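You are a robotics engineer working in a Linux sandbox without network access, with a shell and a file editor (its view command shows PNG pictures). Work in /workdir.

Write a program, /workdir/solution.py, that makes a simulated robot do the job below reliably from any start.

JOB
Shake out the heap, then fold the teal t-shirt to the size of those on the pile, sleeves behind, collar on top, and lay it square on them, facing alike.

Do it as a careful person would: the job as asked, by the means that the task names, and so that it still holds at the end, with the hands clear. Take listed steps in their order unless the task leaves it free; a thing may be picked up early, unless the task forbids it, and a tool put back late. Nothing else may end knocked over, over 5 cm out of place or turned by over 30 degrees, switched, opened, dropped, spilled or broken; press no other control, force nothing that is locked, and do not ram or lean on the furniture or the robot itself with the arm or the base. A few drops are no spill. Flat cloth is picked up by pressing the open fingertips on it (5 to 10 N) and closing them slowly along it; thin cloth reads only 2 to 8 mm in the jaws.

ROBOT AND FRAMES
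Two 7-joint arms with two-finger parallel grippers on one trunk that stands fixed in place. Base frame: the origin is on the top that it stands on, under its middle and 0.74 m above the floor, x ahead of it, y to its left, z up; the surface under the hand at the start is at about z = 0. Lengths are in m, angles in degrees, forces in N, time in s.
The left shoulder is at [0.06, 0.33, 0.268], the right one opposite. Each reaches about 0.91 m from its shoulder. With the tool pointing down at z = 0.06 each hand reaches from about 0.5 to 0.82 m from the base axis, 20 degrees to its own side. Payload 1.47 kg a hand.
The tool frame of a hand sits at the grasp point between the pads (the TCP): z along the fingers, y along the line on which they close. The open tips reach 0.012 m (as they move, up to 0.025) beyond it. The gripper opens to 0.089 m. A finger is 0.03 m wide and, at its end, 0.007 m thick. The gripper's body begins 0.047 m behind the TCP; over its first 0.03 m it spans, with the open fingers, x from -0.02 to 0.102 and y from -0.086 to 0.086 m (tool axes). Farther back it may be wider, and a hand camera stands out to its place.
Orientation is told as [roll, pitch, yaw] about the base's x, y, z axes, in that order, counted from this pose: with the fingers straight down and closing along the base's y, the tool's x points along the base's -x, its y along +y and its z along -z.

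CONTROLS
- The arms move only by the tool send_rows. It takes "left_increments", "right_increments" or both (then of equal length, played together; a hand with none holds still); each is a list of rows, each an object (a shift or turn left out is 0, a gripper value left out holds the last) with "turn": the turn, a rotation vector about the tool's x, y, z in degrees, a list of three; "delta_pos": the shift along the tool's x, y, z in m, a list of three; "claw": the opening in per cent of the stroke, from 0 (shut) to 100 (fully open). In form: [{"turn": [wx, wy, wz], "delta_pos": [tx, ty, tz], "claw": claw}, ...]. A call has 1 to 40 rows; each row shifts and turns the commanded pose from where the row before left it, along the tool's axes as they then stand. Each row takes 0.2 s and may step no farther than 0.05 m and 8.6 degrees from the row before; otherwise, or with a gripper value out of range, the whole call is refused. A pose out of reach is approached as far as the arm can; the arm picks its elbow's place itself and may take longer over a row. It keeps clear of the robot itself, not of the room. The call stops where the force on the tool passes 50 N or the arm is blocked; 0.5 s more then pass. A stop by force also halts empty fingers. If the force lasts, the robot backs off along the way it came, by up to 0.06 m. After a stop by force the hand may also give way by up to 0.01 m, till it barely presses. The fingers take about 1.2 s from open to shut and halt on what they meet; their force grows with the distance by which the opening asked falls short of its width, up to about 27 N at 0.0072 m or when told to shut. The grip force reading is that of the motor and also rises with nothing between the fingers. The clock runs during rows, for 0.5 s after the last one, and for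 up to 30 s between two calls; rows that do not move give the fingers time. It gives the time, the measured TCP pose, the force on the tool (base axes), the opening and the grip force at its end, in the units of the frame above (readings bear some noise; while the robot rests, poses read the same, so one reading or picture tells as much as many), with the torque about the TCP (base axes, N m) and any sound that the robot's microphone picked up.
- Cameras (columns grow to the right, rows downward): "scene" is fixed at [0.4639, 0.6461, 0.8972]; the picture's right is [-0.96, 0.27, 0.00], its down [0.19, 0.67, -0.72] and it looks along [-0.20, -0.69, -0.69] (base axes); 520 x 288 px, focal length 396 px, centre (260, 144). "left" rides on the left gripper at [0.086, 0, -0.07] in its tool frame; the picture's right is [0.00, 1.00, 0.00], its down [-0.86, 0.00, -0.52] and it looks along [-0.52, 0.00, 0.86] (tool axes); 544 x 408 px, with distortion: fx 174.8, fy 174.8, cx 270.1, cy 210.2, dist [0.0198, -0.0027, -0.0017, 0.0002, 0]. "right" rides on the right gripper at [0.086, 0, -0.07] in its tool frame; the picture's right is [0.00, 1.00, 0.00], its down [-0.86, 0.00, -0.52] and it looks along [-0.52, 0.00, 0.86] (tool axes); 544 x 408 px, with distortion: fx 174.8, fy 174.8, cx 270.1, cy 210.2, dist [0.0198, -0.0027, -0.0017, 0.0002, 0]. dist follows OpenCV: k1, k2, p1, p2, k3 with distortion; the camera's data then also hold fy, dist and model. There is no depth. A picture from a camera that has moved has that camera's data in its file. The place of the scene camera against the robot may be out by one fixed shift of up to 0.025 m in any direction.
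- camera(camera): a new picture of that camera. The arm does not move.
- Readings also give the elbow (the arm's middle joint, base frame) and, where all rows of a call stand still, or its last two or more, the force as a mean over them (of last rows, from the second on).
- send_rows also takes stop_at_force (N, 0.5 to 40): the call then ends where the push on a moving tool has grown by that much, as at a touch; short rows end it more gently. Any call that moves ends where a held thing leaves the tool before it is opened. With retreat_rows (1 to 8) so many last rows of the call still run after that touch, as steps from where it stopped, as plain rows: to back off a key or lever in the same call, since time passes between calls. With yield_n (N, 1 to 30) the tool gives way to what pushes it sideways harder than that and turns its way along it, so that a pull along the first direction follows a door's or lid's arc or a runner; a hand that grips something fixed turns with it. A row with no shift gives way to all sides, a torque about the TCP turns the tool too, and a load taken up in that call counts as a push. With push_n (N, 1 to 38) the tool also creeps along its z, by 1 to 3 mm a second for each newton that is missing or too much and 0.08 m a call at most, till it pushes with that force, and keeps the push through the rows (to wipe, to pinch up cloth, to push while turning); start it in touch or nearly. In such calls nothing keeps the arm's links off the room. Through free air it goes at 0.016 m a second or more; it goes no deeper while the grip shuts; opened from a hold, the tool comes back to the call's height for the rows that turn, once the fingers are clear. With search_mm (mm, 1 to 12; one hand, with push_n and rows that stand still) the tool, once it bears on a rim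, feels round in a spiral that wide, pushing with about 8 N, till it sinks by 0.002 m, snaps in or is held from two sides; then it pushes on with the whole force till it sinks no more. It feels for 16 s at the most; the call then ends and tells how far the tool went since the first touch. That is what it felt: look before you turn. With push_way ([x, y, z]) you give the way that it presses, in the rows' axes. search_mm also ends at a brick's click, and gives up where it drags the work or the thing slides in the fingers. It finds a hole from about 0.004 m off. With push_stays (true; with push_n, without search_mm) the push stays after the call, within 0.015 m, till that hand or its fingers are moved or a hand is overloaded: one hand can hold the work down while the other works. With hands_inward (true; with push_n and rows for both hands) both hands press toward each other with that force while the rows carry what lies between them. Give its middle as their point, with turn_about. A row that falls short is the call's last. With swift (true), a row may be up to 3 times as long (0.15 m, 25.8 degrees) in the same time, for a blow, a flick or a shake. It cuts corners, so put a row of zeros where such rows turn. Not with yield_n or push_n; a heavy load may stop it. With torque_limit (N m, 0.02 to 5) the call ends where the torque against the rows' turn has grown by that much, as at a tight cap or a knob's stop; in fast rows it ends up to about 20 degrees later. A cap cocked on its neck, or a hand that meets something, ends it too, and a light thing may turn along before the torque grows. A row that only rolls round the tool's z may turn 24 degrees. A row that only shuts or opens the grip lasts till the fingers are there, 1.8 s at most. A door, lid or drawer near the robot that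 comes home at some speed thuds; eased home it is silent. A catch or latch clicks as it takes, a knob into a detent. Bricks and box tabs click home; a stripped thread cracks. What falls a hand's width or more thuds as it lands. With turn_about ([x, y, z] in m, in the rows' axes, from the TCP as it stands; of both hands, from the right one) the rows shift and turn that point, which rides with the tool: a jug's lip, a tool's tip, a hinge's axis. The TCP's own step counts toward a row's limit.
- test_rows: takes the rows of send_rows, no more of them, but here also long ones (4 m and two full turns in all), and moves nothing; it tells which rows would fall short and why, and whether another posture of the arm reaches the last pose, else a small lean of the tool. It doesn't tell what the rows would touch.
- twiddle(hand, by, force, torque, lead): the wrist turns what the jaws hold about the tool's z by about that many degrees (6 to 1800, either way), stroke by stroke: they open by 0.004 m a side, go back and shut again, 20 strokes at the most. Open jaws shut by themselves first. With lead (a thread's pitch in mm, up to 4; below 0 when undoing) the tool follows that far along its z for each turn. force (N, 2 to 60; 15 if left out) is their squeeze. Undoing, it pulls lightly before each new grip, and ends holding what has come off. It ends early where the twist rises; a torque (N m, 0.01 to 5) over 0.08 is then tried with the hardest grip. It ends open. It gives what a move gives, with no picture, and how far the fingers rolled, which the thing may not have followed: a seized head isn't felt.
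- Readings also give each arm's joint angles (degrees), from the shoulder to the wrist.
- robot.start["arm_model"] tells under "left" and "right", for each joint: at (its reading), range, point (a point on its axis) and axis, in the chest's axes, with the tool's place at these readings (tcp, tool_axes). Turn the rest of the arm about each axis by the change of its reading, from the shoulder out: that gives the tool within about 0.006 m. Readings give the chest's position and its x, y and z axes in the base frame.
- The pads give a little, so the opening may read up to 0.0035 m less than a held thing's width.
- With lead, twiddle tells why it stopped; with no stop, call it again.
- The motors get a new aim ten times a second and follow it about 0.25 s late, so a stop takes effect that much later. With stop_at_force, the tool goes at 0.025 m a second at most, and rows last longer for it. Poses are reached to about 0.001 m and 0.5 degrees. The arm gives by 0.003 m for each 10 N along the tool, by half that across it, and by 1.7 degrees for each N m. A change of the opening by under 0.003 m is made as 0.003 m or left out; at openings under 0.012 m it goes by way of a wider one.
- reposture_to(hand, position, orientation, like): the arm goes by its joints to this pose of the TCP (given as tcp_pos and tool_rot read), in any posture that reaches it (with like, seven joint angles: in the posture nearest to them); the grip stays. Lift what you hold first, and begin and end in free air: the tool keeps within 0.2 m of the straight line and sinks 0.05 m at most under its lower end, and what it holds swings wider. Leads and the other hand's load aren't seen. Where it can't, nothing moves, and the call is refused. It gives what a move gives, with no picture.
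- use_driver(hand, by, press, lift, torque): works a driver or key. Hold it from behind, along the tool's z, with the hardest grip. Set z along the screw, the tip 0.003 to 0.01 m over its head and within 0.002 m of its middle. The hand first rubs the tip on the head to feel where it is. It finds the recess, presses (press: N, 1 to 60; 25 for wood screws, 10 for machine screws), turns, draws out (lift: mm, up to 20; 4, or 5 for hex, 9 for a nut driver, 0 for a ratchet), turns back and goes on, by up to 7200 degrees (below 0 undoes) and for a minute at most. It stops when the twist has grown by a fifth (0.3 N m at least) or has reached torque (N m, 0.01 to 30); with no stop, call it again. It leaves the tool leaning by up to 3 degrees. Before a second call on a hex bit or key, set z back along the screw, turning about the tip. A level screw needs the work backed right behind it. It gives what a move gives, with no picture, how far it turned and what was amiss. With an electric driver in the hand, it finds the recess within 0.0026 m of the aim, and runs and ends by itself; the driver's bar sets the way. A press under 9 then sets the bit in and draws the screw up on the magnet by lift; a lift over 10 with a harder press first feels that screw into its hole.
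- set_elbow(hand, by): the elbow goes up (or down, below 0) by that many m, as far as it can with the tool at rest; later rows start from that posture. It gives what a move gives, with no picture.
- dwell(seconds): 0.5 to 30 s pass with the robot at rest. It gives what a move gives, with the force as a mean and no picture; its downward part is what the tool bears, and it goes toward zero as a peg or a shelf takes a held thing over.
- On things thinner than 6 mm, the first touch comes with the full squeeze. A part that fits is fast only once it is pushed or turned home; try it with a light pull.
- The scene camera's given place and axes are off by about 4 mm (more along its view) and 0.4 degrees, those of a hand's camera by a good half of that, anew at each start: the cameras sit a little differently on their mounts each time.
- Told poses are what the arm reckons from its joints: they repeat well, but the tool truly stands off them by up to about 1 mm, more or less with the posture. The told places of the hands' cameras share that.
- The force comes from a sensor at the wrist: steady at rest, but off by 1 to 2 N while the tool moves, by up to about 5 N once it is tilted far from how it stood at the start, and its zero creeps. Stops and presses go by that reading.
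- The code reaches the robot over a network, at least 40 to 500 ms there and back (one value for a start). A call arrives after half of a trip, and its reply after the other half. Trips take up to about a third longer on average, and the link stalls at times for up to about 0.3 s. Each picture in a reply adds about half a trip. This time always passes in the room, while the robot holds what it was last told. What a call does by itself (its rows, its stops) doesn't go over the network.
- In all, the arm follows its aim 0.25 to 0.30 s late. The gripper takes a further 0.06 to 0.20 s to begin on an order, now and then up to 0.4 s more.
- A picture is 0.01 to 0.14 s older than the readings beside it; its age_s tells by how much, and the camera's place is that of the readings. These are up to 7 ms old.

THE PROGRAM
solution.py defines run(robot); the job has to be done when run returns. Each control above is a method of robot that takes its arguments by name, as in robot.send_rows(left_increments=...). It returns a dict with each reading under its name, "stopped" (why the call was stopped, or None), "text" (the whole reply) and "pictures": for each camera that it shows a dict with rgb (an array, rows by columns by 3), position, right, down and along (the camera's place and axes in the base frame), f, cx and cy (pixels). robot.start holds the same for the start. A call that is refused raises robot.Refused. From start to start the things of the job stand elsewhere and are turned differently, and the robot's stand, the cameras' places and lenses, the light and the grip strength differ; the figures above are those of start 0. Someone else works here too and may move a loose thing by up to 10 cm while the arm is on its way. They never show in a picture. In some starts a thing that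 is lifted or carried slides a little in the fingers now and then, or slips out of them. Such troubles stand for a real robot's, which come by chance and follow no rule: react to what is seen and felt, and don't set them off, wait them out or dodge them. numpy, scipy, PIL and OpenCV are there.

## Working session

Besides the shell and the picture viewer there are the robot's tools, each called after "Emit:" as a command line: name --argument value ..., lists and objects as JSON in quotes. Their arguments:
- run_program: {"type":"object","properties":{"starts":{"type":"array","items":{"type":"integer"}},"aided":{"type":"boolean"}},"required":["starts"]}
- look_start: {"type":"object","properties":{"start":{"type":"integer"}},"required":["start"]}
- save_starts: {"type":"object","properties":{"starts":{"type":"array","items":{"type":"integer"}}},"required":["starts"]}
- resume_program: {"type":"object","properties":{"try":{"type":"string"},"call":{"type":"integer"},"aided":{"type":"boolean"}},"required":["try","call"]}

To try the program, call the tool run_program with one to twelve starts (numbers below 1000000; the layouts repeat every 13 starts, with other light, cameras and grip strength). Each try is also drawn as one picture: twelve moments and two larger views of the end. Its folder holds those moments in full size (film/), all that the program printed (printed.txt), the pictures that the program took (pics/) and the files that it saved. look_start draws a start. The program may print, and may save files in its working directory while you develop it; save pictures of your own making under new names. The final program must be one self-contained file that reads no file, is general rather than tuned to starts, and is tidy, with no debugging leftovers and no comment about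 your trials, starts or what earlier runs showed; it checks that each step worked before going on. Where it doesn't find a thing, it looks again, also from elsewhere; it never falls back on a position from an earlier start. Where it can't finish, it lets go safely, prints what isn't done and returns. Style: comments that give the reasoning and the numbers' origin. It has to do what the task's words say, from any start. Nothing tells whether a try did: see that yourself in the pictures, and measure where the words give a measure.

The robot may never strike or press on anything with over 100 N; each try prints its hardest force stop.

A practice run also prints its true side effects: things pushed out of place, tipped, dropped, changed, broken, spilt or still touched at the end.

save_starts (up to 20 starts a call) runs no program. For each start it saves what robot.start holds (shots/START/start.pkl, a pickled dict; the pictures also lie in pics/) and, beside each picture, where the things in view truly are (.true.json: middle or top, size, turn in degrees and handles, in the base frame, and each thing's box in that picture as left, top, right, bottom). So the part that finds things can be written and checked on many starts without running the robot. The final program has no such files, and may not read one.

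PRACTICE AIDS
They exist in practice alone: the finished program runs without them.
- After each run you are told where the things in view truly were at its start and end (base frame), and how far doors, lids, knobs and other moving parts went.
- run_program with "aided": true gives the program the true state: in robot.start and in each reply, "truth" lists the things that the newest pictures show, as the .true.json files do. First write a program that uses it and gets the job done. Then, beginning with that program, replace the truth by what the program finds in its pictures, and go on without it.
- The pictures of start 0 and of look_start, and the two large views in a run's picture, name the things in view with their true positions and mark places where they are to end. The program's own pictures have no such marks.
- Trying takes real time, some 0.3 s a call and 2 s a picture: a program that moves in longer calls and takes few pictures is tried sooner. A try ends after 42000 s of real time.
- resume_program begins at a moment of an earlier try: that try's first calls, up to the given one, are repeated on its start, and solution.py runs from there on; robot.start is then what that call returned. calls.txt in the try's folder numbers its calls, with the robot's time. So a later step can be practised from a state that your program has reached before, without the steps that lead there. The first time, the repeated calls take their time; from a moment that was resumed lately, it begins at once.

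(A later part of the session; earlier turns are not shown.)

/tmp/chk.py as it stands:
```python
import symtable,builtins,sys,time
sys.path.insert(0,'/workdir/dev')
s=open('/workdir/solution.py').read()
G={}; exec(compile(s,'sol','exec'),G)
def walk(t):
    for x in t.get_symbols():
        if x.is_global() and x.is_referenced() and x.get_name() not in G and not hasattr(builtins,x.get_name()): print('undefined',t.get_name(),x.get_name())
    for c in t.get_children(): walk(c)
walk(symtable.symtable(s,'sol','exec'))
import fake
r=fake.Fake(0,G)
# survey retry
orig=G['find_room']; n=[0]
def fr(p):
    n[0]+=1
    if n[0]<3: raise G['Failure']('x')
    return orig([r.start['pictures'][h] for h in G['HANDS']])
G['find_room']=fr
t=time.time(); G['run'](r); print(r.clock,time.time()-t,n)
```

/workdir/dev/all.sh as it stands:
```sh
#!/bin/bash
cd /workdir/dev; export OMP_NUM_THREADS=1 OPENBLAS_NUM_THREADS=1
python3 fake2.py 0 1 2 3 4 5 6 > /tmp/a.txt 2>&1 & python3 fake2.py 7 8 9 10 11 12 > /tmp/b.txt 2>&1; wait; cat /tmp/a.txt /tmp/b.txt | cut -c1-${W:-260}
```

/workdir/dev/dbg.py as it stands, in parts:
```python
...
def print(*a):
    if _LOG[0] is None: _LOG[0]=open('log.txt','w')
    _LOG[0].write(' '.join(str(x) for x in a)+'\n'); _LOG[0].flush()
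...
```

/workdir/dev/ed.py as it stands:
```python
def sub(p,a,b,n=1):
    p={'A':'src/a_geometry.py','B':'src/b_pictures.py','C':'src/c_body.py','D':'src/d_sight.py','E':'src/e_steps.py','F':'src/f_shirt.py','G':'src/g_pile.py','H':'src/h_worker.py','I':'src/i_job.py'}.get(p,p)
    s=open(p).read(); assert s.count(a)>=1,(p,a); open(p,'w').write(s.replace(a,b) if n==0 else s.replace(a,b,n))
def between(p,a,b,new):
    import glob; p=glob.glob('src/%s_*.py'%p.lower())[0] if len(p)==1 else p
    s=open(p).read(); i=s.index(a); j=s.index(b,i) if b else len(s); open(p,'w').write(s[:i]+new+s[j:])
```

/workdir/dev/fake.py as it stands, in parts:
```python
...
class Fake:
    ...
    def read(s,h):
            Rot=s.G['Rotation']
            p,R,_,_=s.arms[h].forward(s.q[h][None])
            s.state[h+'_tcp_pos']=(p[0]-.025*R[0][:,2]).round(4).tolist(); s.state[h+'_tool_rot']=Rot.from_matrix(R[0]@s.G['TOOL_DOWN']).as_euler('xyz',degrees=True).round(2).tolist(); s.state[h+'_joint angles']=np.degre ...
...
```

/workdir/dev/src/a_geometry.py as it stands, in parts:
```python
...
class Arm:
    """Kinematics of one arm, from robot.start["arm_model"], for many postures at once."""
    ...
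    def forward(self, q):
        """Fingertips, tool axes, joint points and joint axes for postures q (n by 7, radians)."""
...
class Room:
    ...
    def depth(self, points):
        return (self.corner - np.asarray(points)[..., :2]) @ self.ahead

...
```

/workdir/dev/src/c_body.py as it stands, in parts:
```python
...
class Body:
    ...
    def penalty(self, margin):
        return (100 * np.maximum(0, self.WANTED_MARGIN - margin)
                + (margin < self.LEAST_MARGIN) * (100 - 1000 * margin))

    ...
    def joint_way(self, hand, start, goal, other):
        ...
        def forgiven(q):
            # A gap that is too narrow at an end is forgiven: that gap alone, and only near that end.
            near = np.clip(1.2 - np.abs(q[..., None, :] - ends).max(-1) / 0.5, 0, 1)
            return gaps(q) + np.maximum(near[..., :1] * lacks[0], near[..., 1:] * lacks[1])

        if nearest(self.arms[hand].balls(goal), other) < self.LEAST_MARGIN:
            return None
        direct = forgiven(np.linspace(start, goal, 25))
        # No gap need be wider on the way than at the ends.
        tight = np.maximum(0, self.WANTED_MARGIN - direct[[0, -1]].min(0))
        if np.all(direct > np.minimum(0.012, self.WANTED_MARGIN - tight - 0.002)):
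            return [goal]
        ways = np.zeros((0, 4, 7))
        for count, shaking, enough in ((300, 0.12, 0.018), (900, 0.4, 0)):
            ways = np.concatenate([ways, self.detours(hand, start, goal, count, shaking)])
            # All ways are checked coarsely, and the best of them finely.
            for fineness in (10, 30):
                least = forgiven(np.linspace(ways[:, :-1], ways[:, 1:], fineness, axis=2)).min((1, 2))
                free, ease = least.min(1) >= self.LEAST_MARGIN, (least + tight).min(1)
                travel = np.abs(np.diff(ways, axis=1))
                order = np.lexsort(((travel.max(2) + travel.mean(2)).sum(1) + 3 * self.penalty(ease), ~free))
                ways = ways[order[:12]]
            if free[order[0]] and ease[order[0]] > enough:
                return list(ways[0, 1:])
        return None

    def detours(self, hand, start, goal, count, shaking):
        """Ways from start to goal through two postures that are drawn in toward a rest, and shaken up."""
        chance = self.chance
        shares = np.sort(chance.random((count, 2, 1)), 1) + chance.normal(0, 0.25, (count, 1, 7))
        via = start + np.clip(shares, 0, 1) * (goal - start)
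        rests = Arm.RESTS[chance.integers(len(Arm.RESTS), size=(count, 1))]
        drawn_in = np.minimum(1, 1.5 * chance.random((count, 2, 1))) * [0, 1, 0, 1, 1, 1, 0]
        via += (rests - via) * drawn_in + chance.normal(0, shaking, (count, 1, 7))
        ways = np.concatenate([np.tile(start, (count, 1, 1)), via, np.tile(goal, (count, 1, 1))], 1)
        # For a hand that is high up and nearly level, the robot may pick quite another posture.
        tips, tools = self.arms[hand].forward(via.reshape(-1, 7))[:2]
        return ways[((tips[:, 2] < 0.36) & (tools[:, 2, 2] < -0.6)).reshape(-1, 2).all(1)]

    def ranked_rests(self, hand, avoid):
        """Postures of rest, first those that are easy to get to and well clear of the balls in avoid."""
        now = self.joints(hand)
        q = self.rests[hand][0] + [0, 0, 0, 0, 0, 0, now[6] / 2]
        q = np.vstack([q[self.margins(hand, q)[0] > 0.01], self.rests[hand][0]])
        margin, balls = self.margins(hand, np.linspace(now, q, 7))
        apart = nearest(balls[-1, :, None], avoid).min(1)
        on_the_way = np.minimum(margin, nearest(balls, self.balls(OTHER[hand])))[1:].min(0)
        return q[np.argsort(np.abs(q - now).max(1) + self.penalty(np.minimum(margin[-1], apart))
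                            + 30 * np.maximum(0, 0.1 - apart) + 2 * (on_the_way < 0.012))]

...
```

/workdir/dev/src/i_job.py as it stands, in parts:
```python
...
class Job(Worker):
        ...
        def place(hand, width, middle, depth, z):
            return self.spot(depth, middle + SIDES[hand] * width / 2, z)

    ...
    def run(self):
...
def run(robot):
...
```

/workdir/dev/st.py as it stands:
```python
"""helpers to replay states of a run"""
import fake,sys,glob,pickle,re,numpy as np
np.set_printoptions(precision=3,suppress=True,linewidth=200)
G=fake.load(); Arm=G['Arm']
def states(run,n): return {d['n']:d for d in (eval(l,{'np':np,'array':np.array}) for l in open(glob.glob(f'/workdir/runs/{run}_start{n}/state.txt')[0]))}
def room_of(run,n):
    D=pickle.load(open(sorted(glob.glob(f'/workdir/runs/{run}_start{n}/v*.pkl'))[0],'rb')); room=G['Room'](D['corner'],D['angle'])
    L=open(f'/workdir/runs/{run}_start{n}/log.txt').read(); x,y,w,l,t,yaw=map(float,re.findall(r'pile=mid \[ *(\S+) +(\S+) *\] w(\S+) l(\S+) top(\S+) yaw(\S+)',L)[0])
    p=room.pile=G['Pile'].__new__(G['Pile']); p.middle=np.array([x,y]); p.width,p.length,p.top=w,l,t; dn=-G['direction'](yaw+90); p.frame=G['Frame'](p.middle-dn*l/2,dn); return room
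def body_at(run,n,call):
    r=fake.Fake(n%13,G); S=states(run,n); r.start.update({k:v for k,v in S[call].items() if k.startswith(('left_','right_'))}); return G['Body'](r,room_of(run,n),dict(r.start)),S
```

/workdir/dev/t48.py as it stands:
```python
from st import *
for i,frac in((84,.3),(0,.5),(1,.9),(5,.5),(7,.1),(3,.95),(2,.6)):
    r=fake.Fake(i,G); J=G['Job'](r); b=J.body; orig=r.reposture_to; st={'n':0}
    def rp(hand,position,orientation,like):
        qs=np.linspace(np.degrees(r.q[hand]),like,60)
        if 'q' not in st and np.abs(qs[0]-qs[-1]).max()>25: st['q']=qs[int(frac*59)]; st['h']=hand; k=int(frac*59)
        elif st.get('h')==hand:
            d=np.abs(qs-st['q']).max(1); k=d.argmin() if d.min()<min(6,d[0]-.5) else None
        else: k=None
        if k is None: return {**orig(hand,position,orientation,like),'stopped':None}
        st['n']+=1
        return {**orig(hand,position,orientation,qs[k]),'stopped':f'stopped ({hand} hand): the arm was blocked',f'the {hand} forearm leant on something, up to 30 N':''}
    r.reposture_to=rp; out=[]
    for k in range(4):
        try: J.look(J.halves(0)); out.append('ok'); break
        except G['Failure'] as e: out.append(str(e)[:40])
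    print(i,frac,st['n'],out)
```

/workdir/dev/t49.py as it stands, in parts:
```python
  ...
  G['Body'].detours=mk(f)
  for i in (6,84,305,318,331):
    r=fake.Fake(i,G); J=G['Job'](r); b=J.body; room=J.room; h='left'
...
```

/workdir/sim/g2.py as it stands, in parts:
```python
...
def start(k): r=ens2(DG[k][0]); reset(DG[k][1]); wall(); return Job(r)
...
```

```bash
cd /workdir/dev; python3 - <<'E'
from ed import *
between('C','''        ways = np.zeros((0, 4, 7))''','''    def ranked_rests''','''        ways = np.zeros((0, 4, 7))
        for count, shaking in ((300, 0.12), (900, 0.4), (50, 0.12), (50, 0.12)):
            ways = np.concatenate([ways, self.detours(hand, ends, count, shaking, ways)])
            # All ways are checked coarsely, and the best of them finely.
            for fineness in (10, 30):
                least = forgiven(np.linspace(ways[:, :-1], ways[:, 1:], fineness, axis=2)).min((1, 2))
                free, ease = least.min(1) >= self.LEAST_MARGIN, (least + tight).min(1)
                travel = np.abs(np.diff(ways, axis=1))
                order = np.lexsort(((travel.max(2) + travel.mean(2)).sum(1) + 3 * self.penalty(ease), ~free))
                ways = ways[order[:12]]
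            if free[order[0]] and ease[order[0]] > 0.02:
                break
        return list(ways[0, 1:]) if free[order[0]] else None

    def detours(self, hand, ends, count, shaking, good):
        """Ways between ends through two postures: count new ones, whose postures are drawn in toward
        a rest and shaken up, and variations of the ways in good."""
        chance = self.chance
        shares = np.sort(chance.random((count, 2, 1)), 1) + chance.normal(0, 0.25, (count, 1, 7))
        via = ends[0] + np.clip(shares, 0, 1) * (ends[1] - ends[0])
        rests = Arm.RESTS[chance.integers(len(Arm.RESTS), size=(count, 1))]
        drawn_in = np.minimum(1, 1.5 * chance.random((count, 2, 1))) * [0, 1, 0, 1, 1, 1, 0]
        via += (rests - via) * drawn_in + chance.normal(0, shaking, (count, 1, 7))
        via = np.concatenate([via, chance.normal(np.repeat(good[:, 1:3], 20, 0), 0.08)])
        # For a hand that is high up and nearly level, the robot may pick quite another posture.
        tips, tools = self.arms[hand].forward(via.reshape(-1, 7))[:2]
        via = via[((tips[:, 2] < 0.36) & (tools[:, 2, 2] < -0.6)).reshape(-1, 2).all(1)]
        return np.insert(via, [0, 2], ends, axis=1)

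''')
s=open('t49.py').read()
s=s[:s.index('def mk')]+"for name in ['new']:\n"+s[s.index('  for i in (6,84'):]
open('t49.py','w').write(s)
E
export OMP_NUM_THREADS=1; (python3 t49.py; python3 t48.py | grep -v '^At') & python3 first.py; wait; REDO=1 W=28 ./all.sh | tr '\n' '|'
```

```text
new 6 9 [7, 5, 9, 5, 8, 9, 5, 7]
new 84 28 [21, 20, 26, 22, 25, 21, 20, 22]
new 305 -13 [-14, -13, -13, -13, -13, -13, -13, -14]
new 318 28 [21, 19, 27, 22, 25, 21, 23, 22]
new 331 0 [0, 0, 0, 0, 0, 0, 0, 0]
84 0.3 1 ['stopped (left hand): the arm was blocked', 'ok']
0 0.5 1 ['stopped (left hand): the arm was blocked', 'ok']
1 0.9 1 ['stopped (right hand): the arm was blocke', 'ok']
5 0.5 1 ['stopped (left hand): the arm was blocked', 'ok']
7 0.1 1 ['stopped (left hand): the arm was blocked', 'ok']
3 0.95 1 ['stopped (left hand): the arm was blocked', 'ok']
2 0.6 1 ['stopped (left hand): the arm was blocked', 'ok']
6 6 left true 7 (ball 7, from 11) model 7 (ball 7 from 10)
122 5 right true 8 (ball 7, from 42) model 2 (ball 7 from 42)
148 5 right true 9 (ball 7, from 21) model 5 (ball 7 from 21)
305 6 left true 31 (ball 6, from 35) model -15 (ball 7 from -14)
327 2 left true 21 (ball 9, from 26) model -2 (ball 8 from 0)
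moves 222 cpu 62.488667726516724
0 ok t 641.6 rep 124 cpu 48 |1 ok t 629.5 rep 124 cpu 43 |2 ok t 623.4 rep 111 cpu 46 |3 ok t 621.2 rep 114 cpu 43 |4 ok t 662.0 rep 126 cpu 42 |5 ok t 666.7 rep 150 cpu 65 |6 ok t 624.4 rep 114 cpu 47 |7 ok t 604.4 rep 108 cpu 40 |8 ok t 614.3 rep 109 cpu 39 |9 ok t 624.7 rep 112 cpu 42 |10 ok t 611.8 rep 109 cpu 52|11 ok t 626.7 rep 109 cpu 39|12 ok t 626.3 rep 117 cpu 46|
```

```bash
cd /workdir/dev; python3 - <<'E'
from ed import *
sub('C','''                free, ease = least.min(1) >= self.LEAST_MARGIN, (least + tight).min(1)
                travel = np.abs(np.diff(ways, axis=1))
                order = np.lexsort(((travel.max(2) + travel.mean(2)).sum(1) + 3 * self.penalty(ease), ~free))
''','''                free, travel = least.min(1) >= self.LEAST_MARGIN, np.abs(np.diff(ways, axis=1))
                cost = (travel.max(2) + travel.mean(2)).sum(1) + 3 * self.penalty(least + tight).sum(1)
                order = np.lexsort((cost, ~free))
''')
sub('C',"if free[order[0]] and ease[order[0]] > 0.02:","if free[order[0]] and (least[order[0]] + tight).min() > 0.02:")
E
export OMP_NUM_THREADS=1; (python3 t49.py; python3 t48.py | grep -v '^At' | grep -vc ok) & python3 first.py; wait; REDO=1 W=28 ./all.sh | tr '\n' '|'
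```

```text
new 6 9 [7, 5, 9, 9, 9, 9, 6, 9]
new 84 28 [20, 20, 28, 26, 20, 22, 21, 23]
new 305 -13 [-14, -13, -13, -13, -13, -13, -13, -13]
new 318 28 [21, 18, 27, 23, 22, 26, 24, 22]
new 331 0 [0, 0, 0, 0, 0, 0, 0, 0]
0
6 6 left true 7 (ball 7, from 11) model 7 (ball 7 from 10)
327 2 left true 21 (ball 9, from 26) model -2 (ball 8 from 0)
moves 222 cpu 61.38706970214844
0 ok t 643.2 rep 124 cpu 45 |1 ok t 628.4 rep 124 cpu 42 |2 ok t 623.5 rep 111 cpu 44 |3 ok t 621.2 rep 114 cpu 42 |4 ok t 662.2 rep 126 cpu 41 |5 ok t 669.7 rep 150 cpu 65 |6 ok t 625.0 rep 114 cpu 46 |7 ok t 604.4 rep 108 cpu 39 |8 ok t 614.3 rep 109 cpu 38 |9 ok t 625.3 rep 112 cpu 40 |10 ok t 613.0 rep 109 cpu 49|11 ok t 627.4 rep 109 cpu 38|12 ok t 626.7 rep 117 cpu 47|
```

```bash
cd /workdir/dev; cat > t50.py <<'E'
from st import *
import os,collections
L=collections.defaultdict(list)
for i in sorted(map(int,os.listdir('../shots'))):
    r=fake.Fake(i,G); room,_=G['survey'](r); L[i%13].append([i,room.depth(np.array([0,.33])),room.depth(np.array([0,-.45])),room.run(np.array([.2,0]))])
for k,v in sorted(L.items()):
    v=np.array(v); d=(v[:,1:]-np.median(v[:,1:],0))*1e3; print(k,len(v),np.median(v[:,1:],0),'min',d.min(0).round(),'max',d.max(0).round())
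E
OMP_NUM_THREADS=1 python3 t50.py; python3 final.py; timeout 300 python3 /tmp/chk.py | tail -2
```

```text
0 9 [0.556 0.428 0.376] min [-3. -4. -8.] max [4. 4. 6.]
1 6 [0.536 0.564 0.756] min [-4. -6. -9.] max [7. 0. 1.]
2 8 [0.496 0.504 0.39 ] min [-5. -2. -7.] max [1. 4. 7.]
3 4 [0.446 0.592 0.428] min [-5. -2. -0.] max [1. 2. 5.]
4 8 [0.531 0.425 0.383] min [-3. -2. -5.] max [3. 2. 5.]
5 8 [0.583 0.417 0.753] min [-3. -3. -4.] max [3. 5. 6.]
6 5 [0.425 0.574 0.419] min [ -5.  -2. -41.] max [4. 4. 4.]
7 4 [0.548 0.52  0.733] min [0. 0. 0.] max [5. 2. 4.]
8 4 [0.549 0.52  0.442] min [-3. -2. -3.] max [4. 2. 5.]
9 4 [0.447 0.533 0.414] min [-3. -4. -2.] max [3. 2. 3.]
10 4 [0.439 0.602 0.417] min [ 0.  0. -5.] max [7. 0. 3.]
11 8 [0.543 0.404 0.344] min [-1. -2. -5.] max [5. 2. 6.]
12 4 [0.449 0.56  0.409] min [-6. -1. -0.] max [3. 5. 4.]
2227 lines
Not done: the shirt could not be folded and laid on the pile.
213.92313640241852 14.250278949737549 [3]
```

```bash
cd /workdir/dev; grep -n "def find_room" -B45 -A48 src/b_pictures.py | cut -d- -f2- | sed -n 1,100p; cat > t51.py <<'E'
from st import *
import cv2
from PIL import Image
ims=[]
for i in (6,84,305,318,331):
    r=fake.Fake(i,G); room,_=G['survey'](r); x=room.run(np.array([.2,0])); print(i,x)
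    if abs(x-.419)>.02:
        for h in G['HANDS']:
            p=r.start['pictures'][h]; im=p['rgb'].copy(); c=np.array([room.place(*k) for k in((0,0),(0,1.19),(.6,1.19),(.6,0))]); P=np.vstack(np.linspace(c,np.roll(c,1,0),30)); u,v,ok=G['project'](p,np.c_[P,0*P[:,0]])
            for a,b in zip(u[ok],v[ok]): cv2.circle(im,(int(a),int(b)),1,(255,0,0),-1)
            ims.append(im)
Image.fromarray(np.hstack(ims)).save('m.png')
E
python3 t51.py
```

```text
    rel = (points - picture["position"]).astype(np.float32)
    axes = np.array([picture["right"], picture["down"], picture["along"]], np.float32)
    x, y, z = np.moveaxis(rel @ axes.T, -1, 0)
    ahead = z > 0.02
    x, y = x / np.maximum(z, 0.02), y / np.maximum(z, 0.02)
    # Far outside the picture the distortion polynomial would fold back, so r2 is capped.
    r2 = np.minimum(x * x + y * y, 5)
    if picture.get("dist") is not None:
        k1, k2, p1, p2, k3 = (float(k) for k in picture["dist"])
        scale = 1 + r2 * (k1 + r2 * (k2 + r2 * k3))
        x, y = (x * scale + 2 * p1 * x * y + p2 * (r2 + 2 * x * x),
                y * scale + 2 * p2 * x * y + p1 * (r2 + 2 * y * y))
    u = picture["f"] * x + picture["cx"]
    v = picture.get("fy", picture["f"]) * y + picture["cy"]
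    rows, cols = picture["rgb"].shape[:2]
    return u, v, ahead & (u >= 0) & (u <= cols - 1) & (v >= 0) & (v <= rows - 1)


def own_gripper(picture, wide_open=False):
    """The pixels of a hand camera's picture that its own gripper covers, generously."""
    mask = np.zeros(picture["rgb"].shape[:2], np.uint8)
    # Outline of the right half, in focal lengths from the picture's centre.
    fingers = ([[0, 0.66], [0.44, 0.66], [0.32, 0.38], [0.36, 0.11], [0.56, 0.11], [0.84, 0.50]] if wide_open
               else [[0, 0.04], [0.31, 0.04], [0.62, 0.50]])
    half = np.array(fingers + [[1.7, 1.0], [1.7, 1.5], [0, 1.5]])
    for side in (1, -1):
        outline = half * [side, 1] * picture["f"] + [picture["cx"], picture["cy"]]
        cv2.fillPoly(mask, [outline.astype(np.int32)], 1)
    return mask > 0


def sample(picture, image, points, hidden=None):
    """The values of image (same size as the picture) at points, and where they are valid."""
    u, v, seen = project(picture, points)
    u, v = u.astype(np.float32), v.astype(np.float32)
    if hidden is not None:
        seen &= cv2.remap(hidden.astype(np.uint8), u, v, cv2.INTER_NEAREST) == 0
    return cv2.remap(image, u, v, cv2.INTER_LINEAR), seen


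def saturation(rgb):
    rgb = cv2.blur(rgb, (3, 3)).astype(np.float32)
    return (rgb.max(2) - rgb.min(2)) / (rgb.max(2) + 10)


52:def find_room(pictures):
    """The table's place from hand cameras' pictures: the dark joint between top and wall gives
    its back edge, and the steps in brightness at its two ends give the rest."""
    views = []
    for p in pictures:
        grey = cv2.GaussianBlur(p["rgb"].astype(np.float32).mean(2), (0, 0), 1.0)
        views.append((p, np.log(grey + 5), own_gripper(p, True) | (saturation(p["rgb"]) > 0.3)))

    def levels(angle, aheads, lefts):
        a, b = np.meshgrid(aheads, lefts, indexing="ij")
        xy = a[..., None] * direction(angle) + b[..., None] * across(direction(angle))
        points = np.dstack([xy, np.zeros_like(a)])
        return [sample(p, grey, points, hidden) for p, grey, hidden in views]

    def joint(angle, aheads):
        total, count = 0, 0
        for grey, seen in levels(angle, aheads, np.arange(-0.9, 0.9, 0.02)):
            ridge = np.minimum(grey[:-10], grey[10:]) - grey[5:-5]
            ok = seen[:-10] & seen[10:] & seen[5:-5]
            total, count = total + (np.clip(ridge, 0, 0.3) * ok).sum(1), count + ok.sum(1)
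        score = total / (count + 10)
        return score.max(), angle, aheads[5 + score.argmax()]

    aheads = np.arange(0.3, 0.8, 0.004)
    _, angle, _ = max(joint(a, aheads) for a in np.arange(-25, 25.1, 1.5))
    strength, angle, back = max(joint(a, aheads) for a in angle + np.arange(-1, 1.01, 0.25))
    if strength < 0.03:
        raise Failure("the table's back edge was not found")

    lefts = np.arange(-1.3, 1.3, 0.005)
    steps = np.zeros(len(lefts))
    for grey, seen in levels(angle, back - np.arange(0.02, 0.32, 0.01), lefts):
        ok = seen[:, 4:] & seen[:, :-4]
        step = (np.minimum(np.abs(grey[:, 4:] - grey[:, :-4]), 0.15) * ok).sum(0) / (ok.sum(0) + 5)
        steps[2:-2] = np.maximum(steps[2:-2], step)
    span = int(round(Room.LENGTH / 0.005))
    both = ndimage.gaussian_filter1d(steps[span:] + steps[:-span], 1.5)
    # Both arms stand on the table, 0.33 m to either side.
    both[(lefts[span:] < 0.3) | (lefts[:-span] > -0.3)] = 0
    end = lefts[span + both.argmax()]
    return Room(back * direction(angle) + end * across(direction(angle)), angle)


def survey(robot):
    """The room, and the robot's readings once it is found."""
    reading, pictures = dict(robot.start), [robot.start["pictures"][h] for h in HANDS]
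    for turn, count in ((8, 3), (-8, 6)):
        with suppress(Failure):
            return find_room(pictures), reading
6 0.4190180644031898
84 0.42230480720171093
305 0.41901806440318984
318 0.378161799075274
331 0.423161799075273
```

View /workdir/dev/m.png

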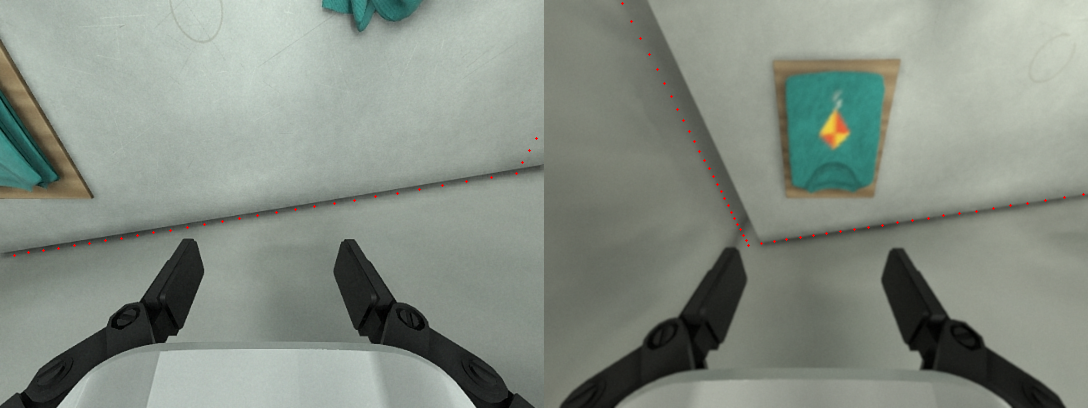

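```bash
cd /workdir/dev; python3 - <<'E'
from ed import *
sub('B',"np.abs(grey[:, 4:] - grey[:, :-4]), 0.15)","np.abs(grey[:, 4:] - grey[:, :-4]), 0.22)")
E
OMP_NUM_THREADS=1 python3 t50.py
```

```text
0 9 [0.556 0.428 0.376] min [-3. -4. -8.] max [4. 4. 6.]
1 6 [0.536 0.564 0.756] min [-4. -6. -9.] max [7. 0. 6.]
2 8 [0.496 0.504 0.388] min [-5. -2. -5.] max [1. 4. 9.]
3 4 [0.446 0.592 0.428] min [-5. -2. -0.] max [1. 2. 5.]
4 8 [0.531 0.425 0.383] min [-3. -2. -5.] max [3. 2. 5.]
5 8 [0.583 0.417 0.753] min [-3. -3. -4.] max [3. 5. 6.]
6 5 [0.425 0.574 0.419] min [-5. -2. -1.] max [4. 4. 4.]
7 4 [0.548 0.52  0.733] min [0. 0. 0.] max [5. 2. 4.]
8 4 [0.549 0.52  0.442] min [-3. -2. -3.] max [4. 2. 0.]
9 4 [0.447 0.533 0.416] min [-3. -4. -4.] max [3. 2. 1.]
10 4 [0.439 0.602 0.417] min [ 0.  0. -5.] max [7. 0. 3.]
11 8 [0.543 0.404 0.344] min [-1. -2. -5.] max [5. 2. 6.]
12 4 [0.449 0.56  0.409] min [-6. -1. -0.] max [3. 5. 4.]
```

Emit:
save_starts --starts '[340,341,342,343,344,345,346,347,348,349,350,351,352,353,354,355,356,357,358,359]'

```text
shots/340: start.pkl, pics/000_scene.true.json, pics/000_right.true.json, pics/000_left.true.json
shots/341: start.pkl, pics/000_scene.true.json, pics/000_right.true.json, pics/000_left.true.json
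shots/342: start.pkl, pics/000_scene.true.json, pics/000_right.true.json, pics/000_left.true.json
shots/343: start.pkl, pics/000_scene.true.json, pics/000_right.true.json, pics/000_left.true.json
shots/344: start.pkl, pics/000_scene.true.json, pics/000_right.true.json, pics/000_left.true.json
shots/345: start.pkl, pics/000_scene.true.json, pics/000_right.true.json, pics/000_left.true.json
shots/346: start.pkl, pics/000_scene.true.json, pics/000_right.true.json, pics/000_left.true.json
shots/347: start.pkl, pics/000_scene.true.json, pics/000_right.true.json, pics/000_left.true.json
shots/348: start.pkl, pics/000_scene.true.json, pics/000_right.true.json, pics/000_left.true.json
shots/349: start.pkl, pics/000_scene.true.json, pics/000_right.true.json, pics/000_left.true.json
shots/350: start.pkl, pics/000_scene.true.json, pics/000_right.true.json, pics/000_left.true.json
shots/351: start.pkl, pics/000_scene.true.json, pics/000_right.true.json, pics/000_left.true.json
shots/352: start.pkl, pics/000_scene.true.json, pics/000_right.true.json, pics/000_left.true.json
shots/353: start.pkl, pics/000_scene.true.json, pics/000_right.true.json, pics/000_left.true.json
shots/354: start.pkl, pics/000_scene.true.json, pics/000_right.true.json, pics/000_left.true.json
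shots/355: start.pkl, pics/000_scene.true.json, pics/000_right.true.json, pics/000_left.true.json
shots/356: start.pkl, pics/000_scene.true.json, pics/000_right.true.json, pics/000_left.true.json
shots/357: start.pkl, pics/000_scene.true.json, pics/000_right.true.json, pics/000_left.true.json
shots/358: start.pkl, pics/000_scene.true.json, pics/000_right.true.json, pics/000_left.true.json
shots/359: start.pkl, pics/000_scene.true.json, pics/000_right.true.json, pics/000_left.true.json
```

Emit:
save_starts --starts '[360,361,362,363,364,365,366,367,368,369,370,371,372,373,374,375,376,377,378,379]'

```text
shots/360: start.pkl, pics/000_scene.true.json, pics/000_right.true.json, pics/000_left.true.json
shots/361: start.pkl, pics/000_scene.true.json, pics/000_right.true.json, pics/000_left.true.json
shots/362: start.pkl, pics/000_scene.true.json, pics/000_right.true.json, pics/000_left.true.json
shots/363: start.pkl, pics/000_scene.true.json, pics/000_right.true.json, pics/000_left.true.json
shots/364: start.pkl, pics/000_scene.true.json, pics/000_right.true.json, pics/000_left.true.json
shots/365: start.pkl, pics/000_scene.true.json, pics/000_right.true.json, pics/000_left.true.json
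shots/366: start.pkl, pics/000_scene.true.json, pics/000_right.true.json, pics/000_left.true.json
shots/367: start.pkl, pics/000_scene.true.json, pics/000_right.true.json, pics/000_left.true.json
shots/368: start.pkl, pics/000_scene.true.json, pics/000_right.true.json, pics/000_left.true.json
shots/369: start.pkl, pics/000_scene.true.json, pics/000_right.true.json, pics/000_left.true.json
shots/370: start.pkl, pics/000_scene.true.json, pics/000_right.true.json, pics/000_left.true.json
shots/371: start.pkl, pics/000_scene.true.json, pics/000_right.true.json, pics/000_left.true.json
shots/372: start.pkl, pics/000_scene.true.json, pics/000_right.true.json, pics/000_left.true.json
shots/373: start.pkl, pics/000_scene.true.json, pics/000_right.true.json, pics/000_left.true.json
shots/374: start.pkl, pics/000_scene.true.json, pics/000_right.true.json, pics/000_left.true.json
shots/375: start.pkl, pics/000_scene.true.json, pics/000_right.true.json, pics/000_left.true.json
shots/376: start.pkl, pics/000_scene.true.json, pics/000_right.true.json, pics/000_left.true.json
shots/377: start.pkl, pics/000_scene.true.json, pics/000_right.true.json, pics/000_left.true.json
shots/378: start.pkl, pics/000_scene.true.json, pics/000_right.true.json, pics/000_left.true.json
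shots/379: start.pkl, pics/000_scene.true.json, pics/000_right.true.json, pics/000_left.true.json
```

```bash
cd /workdir/dev; export OMP_NUM_THREADS=1; python3 t50.py > /tmp/t50.txt & python3 first.py; wait; cat /tmp/t50.txt
```

```text
6 6 left true 7 (ball 7, from 11) model 7 (ball 7 from 10)
327 2 left true 21 (ball 9, from 26) model -2 (ball 8 from 0)
moves 333 cpu 93.52202916145325
0 12 [0.556 0.426 0.376] min [-3. -2. -8.] max [4. 6. 6.]
1 9 [0.536 0.564 0.755] min [-4. -6. -8.] max [7. 0. 7.]
2 12 [0.496 0.504 0.39 ] min [-5. -4. -7.] max [2. 4. 7.]
3 7 [0.446 0.592 0.428] min [-5. -2. -1.] max [3. 6. 5.]
4 11 [0.533 0.425 0.383] min [-5. -2. -5.] max [1. 2. 5.]
5 11 [0.583 0.418 0.753] min [-3. -4. -5.] max [3. 4. 6.]
6 8 [0.424 0.575 0.419] min [-7. -3. -1.] max [5. 3. 4.]
7 7 [0.548 0.52  0.733] min [-4. -6.  0.] max [5. 2. 4.]
8 7 [0.548 0.522 0.442] min [-1. -4. -3.] max [5. 0. 2.]
9 7 [0.447 0.531 0.416] min [-3. -2. -4.] max [3. 4. 2.]
10 7 [0.439 0.602 0.417] min [-4. -4. -5.] max [7. 0. 3.]
11 11 [0.543 0.404 0.344] min [-0. -2. -6.] max [5. 2. 5.]
12 7 [0.449 0.561 0.409] min [-5. -2.  0.] max [7. 4. 4.]
```

```bash
cd /workdir/dev; python3 final.py; timeout 300 python3 /tmp/chk.py | tail -2; cp ../solution.py old/solC.py
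```

```text
2227 lines
Not done: the shirt could not be folded and laid on the pile.
213.92313640241852 14.88420581817627 [3]
```

Emit:
run_program --starts '[86,87,88,89,90,91,92,93,94,95,96,97]'

```text
start 86: the program ran to its end; ended at 733 s after 375 calls; force stops 0; side effects: none; picture: runs/028_start86/film.png
truly, at the start (base frame, m): teal t-shirt middle [0.19, 0.175, 0.032], its own corners (two of the hem, then the upper outer ends) [[0.201, 0.217, 0.001], [0.218, 0.167, 0.002], [0.197, 0.061, 0.001], [0.137, 0.214, 0.001]], the middle of its top edge [0.186, 0.14, 0.044], 20% lying open; folded teal t-shirt middle [0.281, -0.419, 0.039], turned -99.0 degrees; folded teal t-shirt middle [0.288, -0.425, 0.018], turned -100.0 degrees; display board middle [0.285, -0.418, 0.004], turned -100.0 degrees
truly, at the end (base frame, m): teal t-shirt middle [0.266, -0.417, 0.062], its own corners (two of the hem, then the upper outer ends) [[0.376, -0.405, 0.054], [0.347, -0.461, 0.057], [0.318, -0.398, 0.067], [0.291, -0.458, 0.063]], the middle of its top edge [0.377, -0.439, 0.051], 27% lying open; folded teal t-shirt middle [0.281, -0.419, 0.039], turned -99.0 degrees; folded teal t-shirt middle [0.288, -0.425, 0.018], turned -100.0 degrees; display board middle [0.285, -0.418, 0.004], turned -100.0 degrees
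A step failed at 94 s: the right hand holds no cloth.
A step failed at 209 s: the left hand holds no cloth.
On the pile: 0.196 by 0.221 m; as shares of the limits: size 0.31, sticking out 0.55, roundness 0.43, collar 0.16, wrinkles 0.06, place 0.49.
Done: the shirt lies folded on the pile.

start 87: the program ran to its end; ended at 1089 s after 483 calls; force stops 0; side effects: none; picture: runs/028_start87/film.png
truly, at the start (base frame, m): teal t-shirt middle [0.115, 0.14, 0.032], its own corners (two of the hem, then the upper outer ends) [[0.12, 0.184, 0.001], [0.145, 0.137, 0.002], [0.139, 0.029, 0.001], [0.057, 0.172, 0.001]], the middle of its top edge [0.116, 0.105, 0.044], 20% lying open; folded teal t-shirt middle [0.303, -0.395, 0.039], turned -67.0 degrees; folded teal t-shirt middle [0.309, -0.387, 0.018], turned -68.0 degrees; display board middle [0.305, -0.391, 0.004], turned -67.0 degrees
truly, at the end (base frame, m): teal t-shirt middle [0.294, -0.391, 0.063], its own corners (two of the hem, then the upper outer ends) [[0.365, -0.348, 0.056], [0.372, -0.386, 0.058], [0.328, -0.334, 0.068], [0.352, -0.398, 0.068]], the middle of its top edge [0.408, -0.345, 0.052], 27% lying open; folded teal t-shirt middle [0.303, -0.394, 0.039], turned -67.0 degrees; folded teal t-shirt middle [0.309, -0.387, 0.018], turned -68.0 degrees; display board middle [0.305, -0.391, 0.004], turned -67.0 degrees
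On the pile: 0.193 by 0.231 m; as shares of the limits: size 0.25, sticking out 0.96, roundness 1.05, collar 0.64, wrinkles 0.10, place 1.21.
On the pile: 0.189 by 0.229 m; as shares of the limits: size 0.17, sticking out 0.44, roundness 0.53, collar 0.16, wrinkles 0.17, place 0.20.
Done: the shirt lies folded on the pile.

start 88: the program ran to its end; ended at 488 s after 254 calls; force stops 0; side effects: none; picture: runs/028_start88/film.png
truly, at the start (base frame, m): teal t-shirt middle [0.139, 0.11, 0.032], its own corners (two of the hem, then the upper outer ends) [[0.139, 0.066, 0.001], [0.11, 0.11, 0.002], [0.104, 0.218, 0.001], [0.2, 0.084, 0.001]], the middle of its top edge [0.135, 0.145, 0.044], 19% lying open; folded teal t-shirt middle [0.359, -0.416, 0.039], turned -94.0 degrees; folded teal t-shirt middle [0.365, -0.417, 0.018], turned -95.0 degrees; display board middle [0.363, -0.414, 0.004], turned -95.0 degrees
truly, at the end (base frame, m): teal t-shirt middle [0.353, -0.412, 0.063], its own corners (two of the hem, then the upper outer ends) [[0.429, -0.373, 0.051], [0.449, -0.457, 0.059], [0.397, -0.369, 0.065], [0.392, -0.449, 0.065]], the middle of its top edge [0.47, -0.412, 0.051], 27% lying open; folded teal t-shirt middle [0.359, -0.416, 0.039], turned -94.0 degrees; folded teal t-shirt middle [0.366, -0.417, 0.018], turned -95.0 degrees; display board middle [0.363, -0.414, 0.004], turned -95.0 degrees
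A step failed at 50 s: the shirt stays tangled.
On the pile: 0.188 by 0.221 m; as shares of the limits: size 0.19, sticking out 0.33, roundness 0.34, collar 0.08, wrinkles 0.00, place 0.37.
Done: the shirt lies folded on the pile.

start 89: the program ran to its end; ended at 1313 s after 661 calls; force stops 0; side effects: none; picture: runs/028_start89/film.png
truly, at the start (base frame, m): teal t-shirt middle [0.15, 0.056, 0.032], its own corners (two of the hem, then the upper outer ends) [[0.133, 0.015, 0.001], [0.122, 0.067, 0.002], [0.158, 0.169, 0.001], [0.196, 0.009, 0.001]], the middle of its top edge [0.159, 0.09, 0.044], 19% lying open; folded teal t-shirt middle [0.06, -0.54, 0.039], turned -96.0 degrees; folded teal t-shirt middle [0.07, -0.538, 0.018], turned -98.0 degrees; display board middle [0.064, -0.539, 0.004], turned -97.0 degrees
truly, at the end (base frame, m): teal t-shirt middle [0.058, -0.548, 0.063], its own corners (two of the hem, then the upper outer ends) [[0.17, -0.487, 0.055], [0.125, -0.574, 0.056], [0.11, -0.519, 0.057], [0.065, -0.594, 0.064]], the middle of its top edge [0.166, -0.572, 0.051], 27% lying open; folded teal t-shirt middle [0.059, -0.54, 0.039], turned -97.0 degrees; folded teal t-shirt middle [0.07, -0.538, 0.018], turned -98.0 degrees; display board middle [0.063, -0.539, 0.004], turned -97.0 degrees
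A step failed at 387 s: the arms have no room for spreading the shirt.
On the pile: 0.191 by 0.220 m; as shares of the limits: size 0.16, sticking out 0.89, roundness 0.59, collar 0.00, wrinkles 0.05, place 0.42.
On the pile: 0.189 by 0.217 m; as shares of the limits: size 0.23, sticking out 0.46, roundness 0.34, collar 0.16, wrinkles 0.02, place 0.43.
Done: the shirt lies folded on the pile.

start 90: the program ran to its end; ended at 490 s after 261 calls; force stops 0; side effects: none; picture: runs/028_start90/film.png
truly, at the start (base frame, m): teal t-shirt middle [0.124, 0.132, 0.032], its own corners (two of the hem, then the upper outer ends) [[0.127, 0.176, 0.001], [0.154, 0.13, 0.002], [0.152, 0.022, 0.001], [0.065, 0.161, 0.001]], the middle of its top edge [0.127, 0.097, 0.044], 20% lying open; folded teal t-shirt middle [0.33, -0.433, 0.039], turned -52.0 degrees; folded teal t-shirt middle [0.334, -0.431, 0.018], turned -53.0 degrees; display board middle [0.331, -0.429, 0.004], turned -52.0 degrees
truly, at the end (base frame, m): teal t-shirt middle [0.317, -0.432, 0.062], its own corners (two of the hem, then the upper outer ends) [[0.359, -0.354, 0.053], [0.369, -0.415, 0.056], [0.332, -0.383, 0.068], [0.375, -0.441, 0.051]], the middle of its top edge [0.409, -0.353, 0.059], 27% lying open; folded teal t-shirt middle [0.33, -0.433, 0.039], turned -52.0 degrees; folded teal t-shirt middle [0.334, -0.431, 0.018], turned -53.0 degrees; display board middle [0.331, -0.429, 0.004], turned -52.0 degrees
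A step failed at 35 s: the left hand holds no cloth.
On the pile: 0.183 by 0.235 m; as shares of the limits: size 0.42, sticking out 0.61, roundness 0.50, collar 0.16, wrinkles 0.00, place 0.46.
Done: the shirt lies folded on the pile.

start 91: the program ran to its end; ended at 703 s after 322 calls; force stops 0; side effects: none; picture: runs/028_start91/film.png
truly, at the start (base frame, m): teal t-shirt middle [0.168, 0.09, 0.032], its own corners (two of the hem, then the upper outer ends) [[0.254, 0.09, 0.002], [0.175, 0.084, 0.001], [0.137, 0.195, 0.001], [0.211, 0.007, 0.001]], the middle of its top edge [0.084, 0.132, 0.002], 20% lying open; display board middle [0.017, -0.57, 0.004], turned -113.0 degrees
truly, at the end (base frame, m): teal t-shirt middle [0.0, -0.573, 0.064], its own corners (two of the hem, then the upper outer ends) [[0.107, -0.592, 0.051], [0.053, -0.661, 0.062], [0.055, -0.561, 0.065], [0.012, -0.61, 0.066]], the middle of its top edge [0.086, -0.626, 0.051], 26% lying open; folded teal t-shirt middle [0.013, -0.571, 0.039], turned -112.0 degrees; display board middle [0.017, -0.57, 0.004], turned -113.0 degrees
On the pile: 0.190 by 0.219 m; as shares of the limits: size 0.22, sticking out 0.39, roundness 0.63, collar 0.24, wrinkles 0.08, place 0.65.
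Done: the shirt lies folded on the pile.

start 92: the program ran to its end; ended at 2303 s after 1007 calls; force stops 0; side effects: none; picture: runs/028_start92/film.png
truly, at the start (base frame, m): teal t-shirt middle [0.181, 0.478, 0.032], its own corners (two of the hem, then the upper outer ends) [[0.097, 0.46, 0.002], [0.173, 0.482, 0.001], [0.233, 0.381, 0.001], [0.122, 0.55, 0.001]], the middle of its top edge [0.272, 0.453, 0.002], 20% lying open; folded teal t-shirt middle [0.227, -0.038, 0.039], turned -64.0 degrees; folded teal t-shirt middle [0.233, -0.036, 0.018], turned -65.0 degrees; display board middle [0.229, -0.035, 0.004], turned -65.0 degrees
truly, at the end (base frame, m): teal t-shirt middle [0.218, -0.042, 0.056], its own corners (two of the hem, then the upper outer ends) [[0.255, 0.051, 0.051], [0.264, -0.051, 0.055], [0.272, -0.038, 0.051], [0.255, 0.091, 0.009]], the middle of its top edge [0.339, -0.03, 0.053], 35% lying open; folded teal t-shirt middle [0.227, -0.038, 0.039], turned -64.0 degrees; folded teal t-shirt middle [0.233, -0.036, 0.018], turned -65.0 degrees; display board middle [0.229, -0.035, 0.004], turned -65.0 degrees
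A step failed at 141 s: the left hand fell short of its goal.
A step failed at 150 s: the arms have no room for spreading the shirt.
A step failed at 294 s: the left hand holds no cloth.
A step failed at 540 s: stopped in row 1 (left hand): the arm was blocked (arm near the other arm); the commanded pose is now the measured one.
A step failed at 550 s: the arms have no room for spreading the shirt.
A step failed at 567 s: the arms have no room for spreading the shirt.
A step failed at 1067 s: the left hand holds no cloth.
A step failed at 1220 s: the arms have no room for spreading the shirt.
A step failed at 1232 s: the arms have no room for spreading the shirt.
A step failed at 1249 s: the arms have no room for spreading the shirt.
A step failed at 1672 s: the left hand holds no cloth.
On the pile: 0.226 by 0.234 m; as shares of the limits: size 1.61, sticking out 0.75, roundness 0.95, collar 0.24, wrinkles 0.73, place 0.78.
Not done: the shirt lies on the pile, but not neatly.

start 93: the program ran to its end; ended at 277 s after 332 calls; force stops 0; side effects: none; picture: runs/028_start93/film.png
truly, at the start (base frame, m): teal t-shirt middle [0.144, 0.119, 0.032], its own corners (two of the hem, then the upper outer ends) [[0.153, 0.162, 0.001], [0.173, 0.113, 0.002], [0.157, 0.006, 0.001], [0.089, 0.156, 0.001]], the middle of its top edge [0.142, 0.084, 0.044], 20% lying open; folded teal t-shirt middle [0.164, -0.527, 0.039], turned -87.0 degrees; folded teal t-shirt middle [0.173, -0.524, 0.018], turned -89.0 degrees; display board middle [0.167, -0.525, 0.004], turned -88.0 degrees
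truly, at the end (base frame, m): teal t-shirt middle [0.216, 0.032, 0.006], its own corners (two of the hem, then the upper outer ends) [[0.089, -0.198, 0.004], [0.279, -0.057, 0.001], [0.454, 0.12, 0.008], [0.144, 0.113, 0.001]], the middle of its top edge [0.217, 0.219, 0.002], 73% lying open; folded teal t-shirt middle [0.164, -0.527, 0.039], turned -87.0 degrees; folded teal t-shirt middle [0.173, -0.524, 0.018], turned -89.0 degrees; display board middle [0.167, -0.525, 0.004], turned -88.0 degrees
A step failed at 45 s: the arms have no room for spreading the shirt.
A step failed at 167 s: the left hand fell short of its goal.
A step failed at 172 s: the left hand fell short of its goal.
A step failed at 177 s: the left hand fell short of its goal.
A step failed at 181 s: the left hand fell short of its goal.
A step failed at 186 s: the left hand fell short of its goal.
A step failed at 191 s: the left hand fell short of its goal.
A step failed at 196 s: the left hand fell short of its goal.
A step failed at 201 s: the left hand fell short of its goal.
A step failed at 205 s: the left hand fell short of its goal.
A step failed at 210 s: the left hand fell short of its goal.
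A step failed at 215 s: the left hand fell short of its goal.
A step failed at 220 s: the left hand fell short of its goal.
A step failed at 225 s: the left hand fell short of its goal.
A step failed at 229 s: the left hand fell short of its goal.
A step failed at 234 s: the left hand fell short of its goal.
A step failed at 239 s: the left hand fell short of its goal.
A step failed at 244 s: the left hand fell short of its goal.
A step failed at 249 s: the left hand fell short of its goal.
A step failed at 253 s: the left hand fell short of its goal.
A step failed at 258 s: the left hand fell short of its goal.
A step failed at 263 s: the left hand fell short of its goal.
A step failed at 268 s: the left hand fell short of its goal.
A step failed at 273 s: the left hand fell short of its goal.
A step failed at 277 s: the left hand fell short of its goal.
Not done: the shirt could not be folded and laid on the pile.

start 94: the program ran to its end; ended at 567 s after 268 calls; force stops 0; side effects: none; picture: runs/028_start94/film.png
truly, at the start (base frame, m): teal t-shirt middle [0.13, 0.145, 0.032], its own corners (two of the hem, then the upper outer ends) [[0.05, 0.114, 0.002], [0.122, 0.148, 0.001], [0.196, 0.058, 0.001], [0.06, 0.207, 0.001]], the middle of its top edge [0.224, 0.135, 0.002], 20% lying open; folded teal t-shirt middle [0.169, -0.522, 0.039], turned -81.0 degrees; folded teal t-shirt middle [0.176, -0.521, 0.018], turned -83.0 degrees; display board middle [0.172, -0.519, 0.004], turned -82.0 degrees
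truly, at the end (base frame, m): teal t-shirt middle [0.155, -0.515, 0.063], its own corners (two of the hem, then the upper outer ends) [[0.24, -0.438, 0.051], [0.223, -0.534, 0.054], [0.213, -0.463, 0.068], [0.186, -0.536, 0.066]], the middle of its top edge [0.279, -0.485, 0.051], 28% lying open; folded teal t-shirt middle [0.168, -0.522, 0.039], turned -81.0 degrees; folded teal t-shirt middle [0.176, -0.521, 0.018], turned -83.0 degrees; display board middle [0.172, -0.519, 0.004], turned -82.0 degrees
On the pile: 0.186 by 0.240 m; as shares of the limits: size 0.64, sticking out 0.61, roundness 0.65, collar 0.24, wrinkles 0.00, place 0.54.
Done: the shirt lies folded on the pile.

start 95: the program ran to its end; ended at 402 s after 212 calls; force stops 0; side effects: none; picture: runs/028_start95/film.png
truly, at the start (base frame, m): teal t-shirt middle [0.15, 0.096, 0.032], its own corners (two of the hem, then the upper outer ends) [[0.236, 0.1, 0.002], [0.157, 0.091, 0.001], [0.115, 0.2, 0.001], [0.196, 0.015, 0.001]], the middle of its top edge [0.064, 0.136, 0.002], 20% lying open; folded teal t-shirt middle [0.015, -0.547, 0.039], turned -75.0 degrees; folded teal t-shirt middle [0.022, -0.545, 0.018], turned -77.0 degrees; display board middle [0.018, -0.544, 0.004], turned -76.0 degrees
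truly, at the end (base frame, m): teal t-shirt middle [0.0, -0.55, 0.062], its own corners (two of the hem, then the upper outer ends) [[0.061, -0.49, 0.052], [0.099, -0.564, 0.057], [0.018, -0.512, 0.065], [0.074, -0.552, 0.062]], the middle of its top edge [0.112, -0.513, 0.051], 28% lying open; display board middle [0.018, -0.544, 0.004], turned -76.0 degrees
On the pile: 0.187 by 0.231 m; as shares of the limits: size 0.31, sticking out 0.36, roundness 0.30, collar 0.08, wrinkles 0.29, place 0.66.
Done: the shirt lies folded on the pile.

start 96: the program ran to its end; ended at 444 s after 232 calls; force stops 0; side effects: none; picture: runs/028_start96/film.png
truly, at the start (base frame, m): teal t-shirt middle [0.265, 0.449, 0.032], its own corners (two of the hem, then the upper outer ends) [[0.247, 0.409, 0.001], [0.238, 0.461, 0.002], [0.277, 0.562, 0.001], [0.31, 0.401, 0.001]], the middle of its top edge [0.275, 0.483, 0.044], 19% lying open; folded teal t-shirt middle [0.182, -0.108, 0.039], turned -101.0 degrees; folded teal t-shirt middle [0.19, -0.108, 0.018], turned -102.0 degrees; display board middle [0.186, -0.107, 0.004], turned -102.0 degrees
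truly, at the end (base frame, m): teal t-shirt middle [0.174, -0.104, 0.062], its own corners (two of the hem, then the upper outer ends) [[0.281, -0.096, 0.054], [0.261, -0.151, 0.06], [0.224, -0.093, 0.062], [0.181, -0.123, 0.065]], the middle of its top edge [0.279, -0.127, 0.051], 28% lying open; folded teal t-shirt middle [0.182, -0.108, 0.039], turned -101.0 degrees; folded teal t-shirt middle [0.19, -0.108, 0.018], turned -102.0 degrees; display board middle [0.186, -0.107, 0.004], turned -102.0 degrees
On the pile: 0.191 by 0.221 m; as shares of the limits: size 0.22, sticking out 0.41, roundness 0.59, collar 0.16, wrinkles 0.00, place 0.47.
Done: the shirt lies folded on the pile.

start 97: the program ran to its end; ended at 1178 s after 593 calls; force stops 0; side effects: none; picture: runs/028_start97/film.png
truly, at the start (base frame, m): teal t-shirt middle [0.115, 0.116, 0.032], its own corners (two of the hem, then the upper outer ends) [[0.196, 0.147, 0.002], [0.124, 0.113, 0.001], [0.049, 0.203, 0.001], [0.185, 0.054, 0.001]], the middle of its top edge [0.022, 0.126, 0.002], 20% lying open; folded teal t-shirt middle [0.334, -0.499, 0.039], turned -89.0 degrees; folded teal t-shirt middle [0.342, -0.504, 0.018], turned -90.0 degrees; display board middle [0.338, -0.497, 0.004], turned -90.0 degrees
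truly, at the end (base frame, m): teal t-shirt middle [0.32, -0.501, 0.062], its own corners (two of the hem, then the upper outer ends) [[0.399, -0.47, 0.057], [0.394, -0.519, 0.06], [0.348, -0.439, 0.063], [0.358, -0.505, 0.068]], the middle of its top edge [0.44, -0.477, 0.051], 27% lying open; folded teal t-shirt middle [0.335, -0.499, 0.039], turned -89.0 degrees; folded teal t-shirt middle [0.342, -0.504, 0.018], turned -90.0 degrees; display board middle [0.338, -0.497, 0.004], turned -90.0 degrees
On the pile: 0.215 by 0.245 m; as shares of the limits: size 1.18, sticking out 1.00, roundness 1.80, collar 1.68, wrinkles 2.62, place 1.47.
A step failed at 436 s: the shirt stays tangled.
A step failed at 734 s: the arms have no room for spreading the shirt.
On the pile: 0.177 by 0.231 m; as shares of the limits: size 0.36, sticking out 0.26, roundness 0.09, collar 0.16, wrinkles 0.03, place 0.70.
Done: the shirt lies folded on the pile.
```

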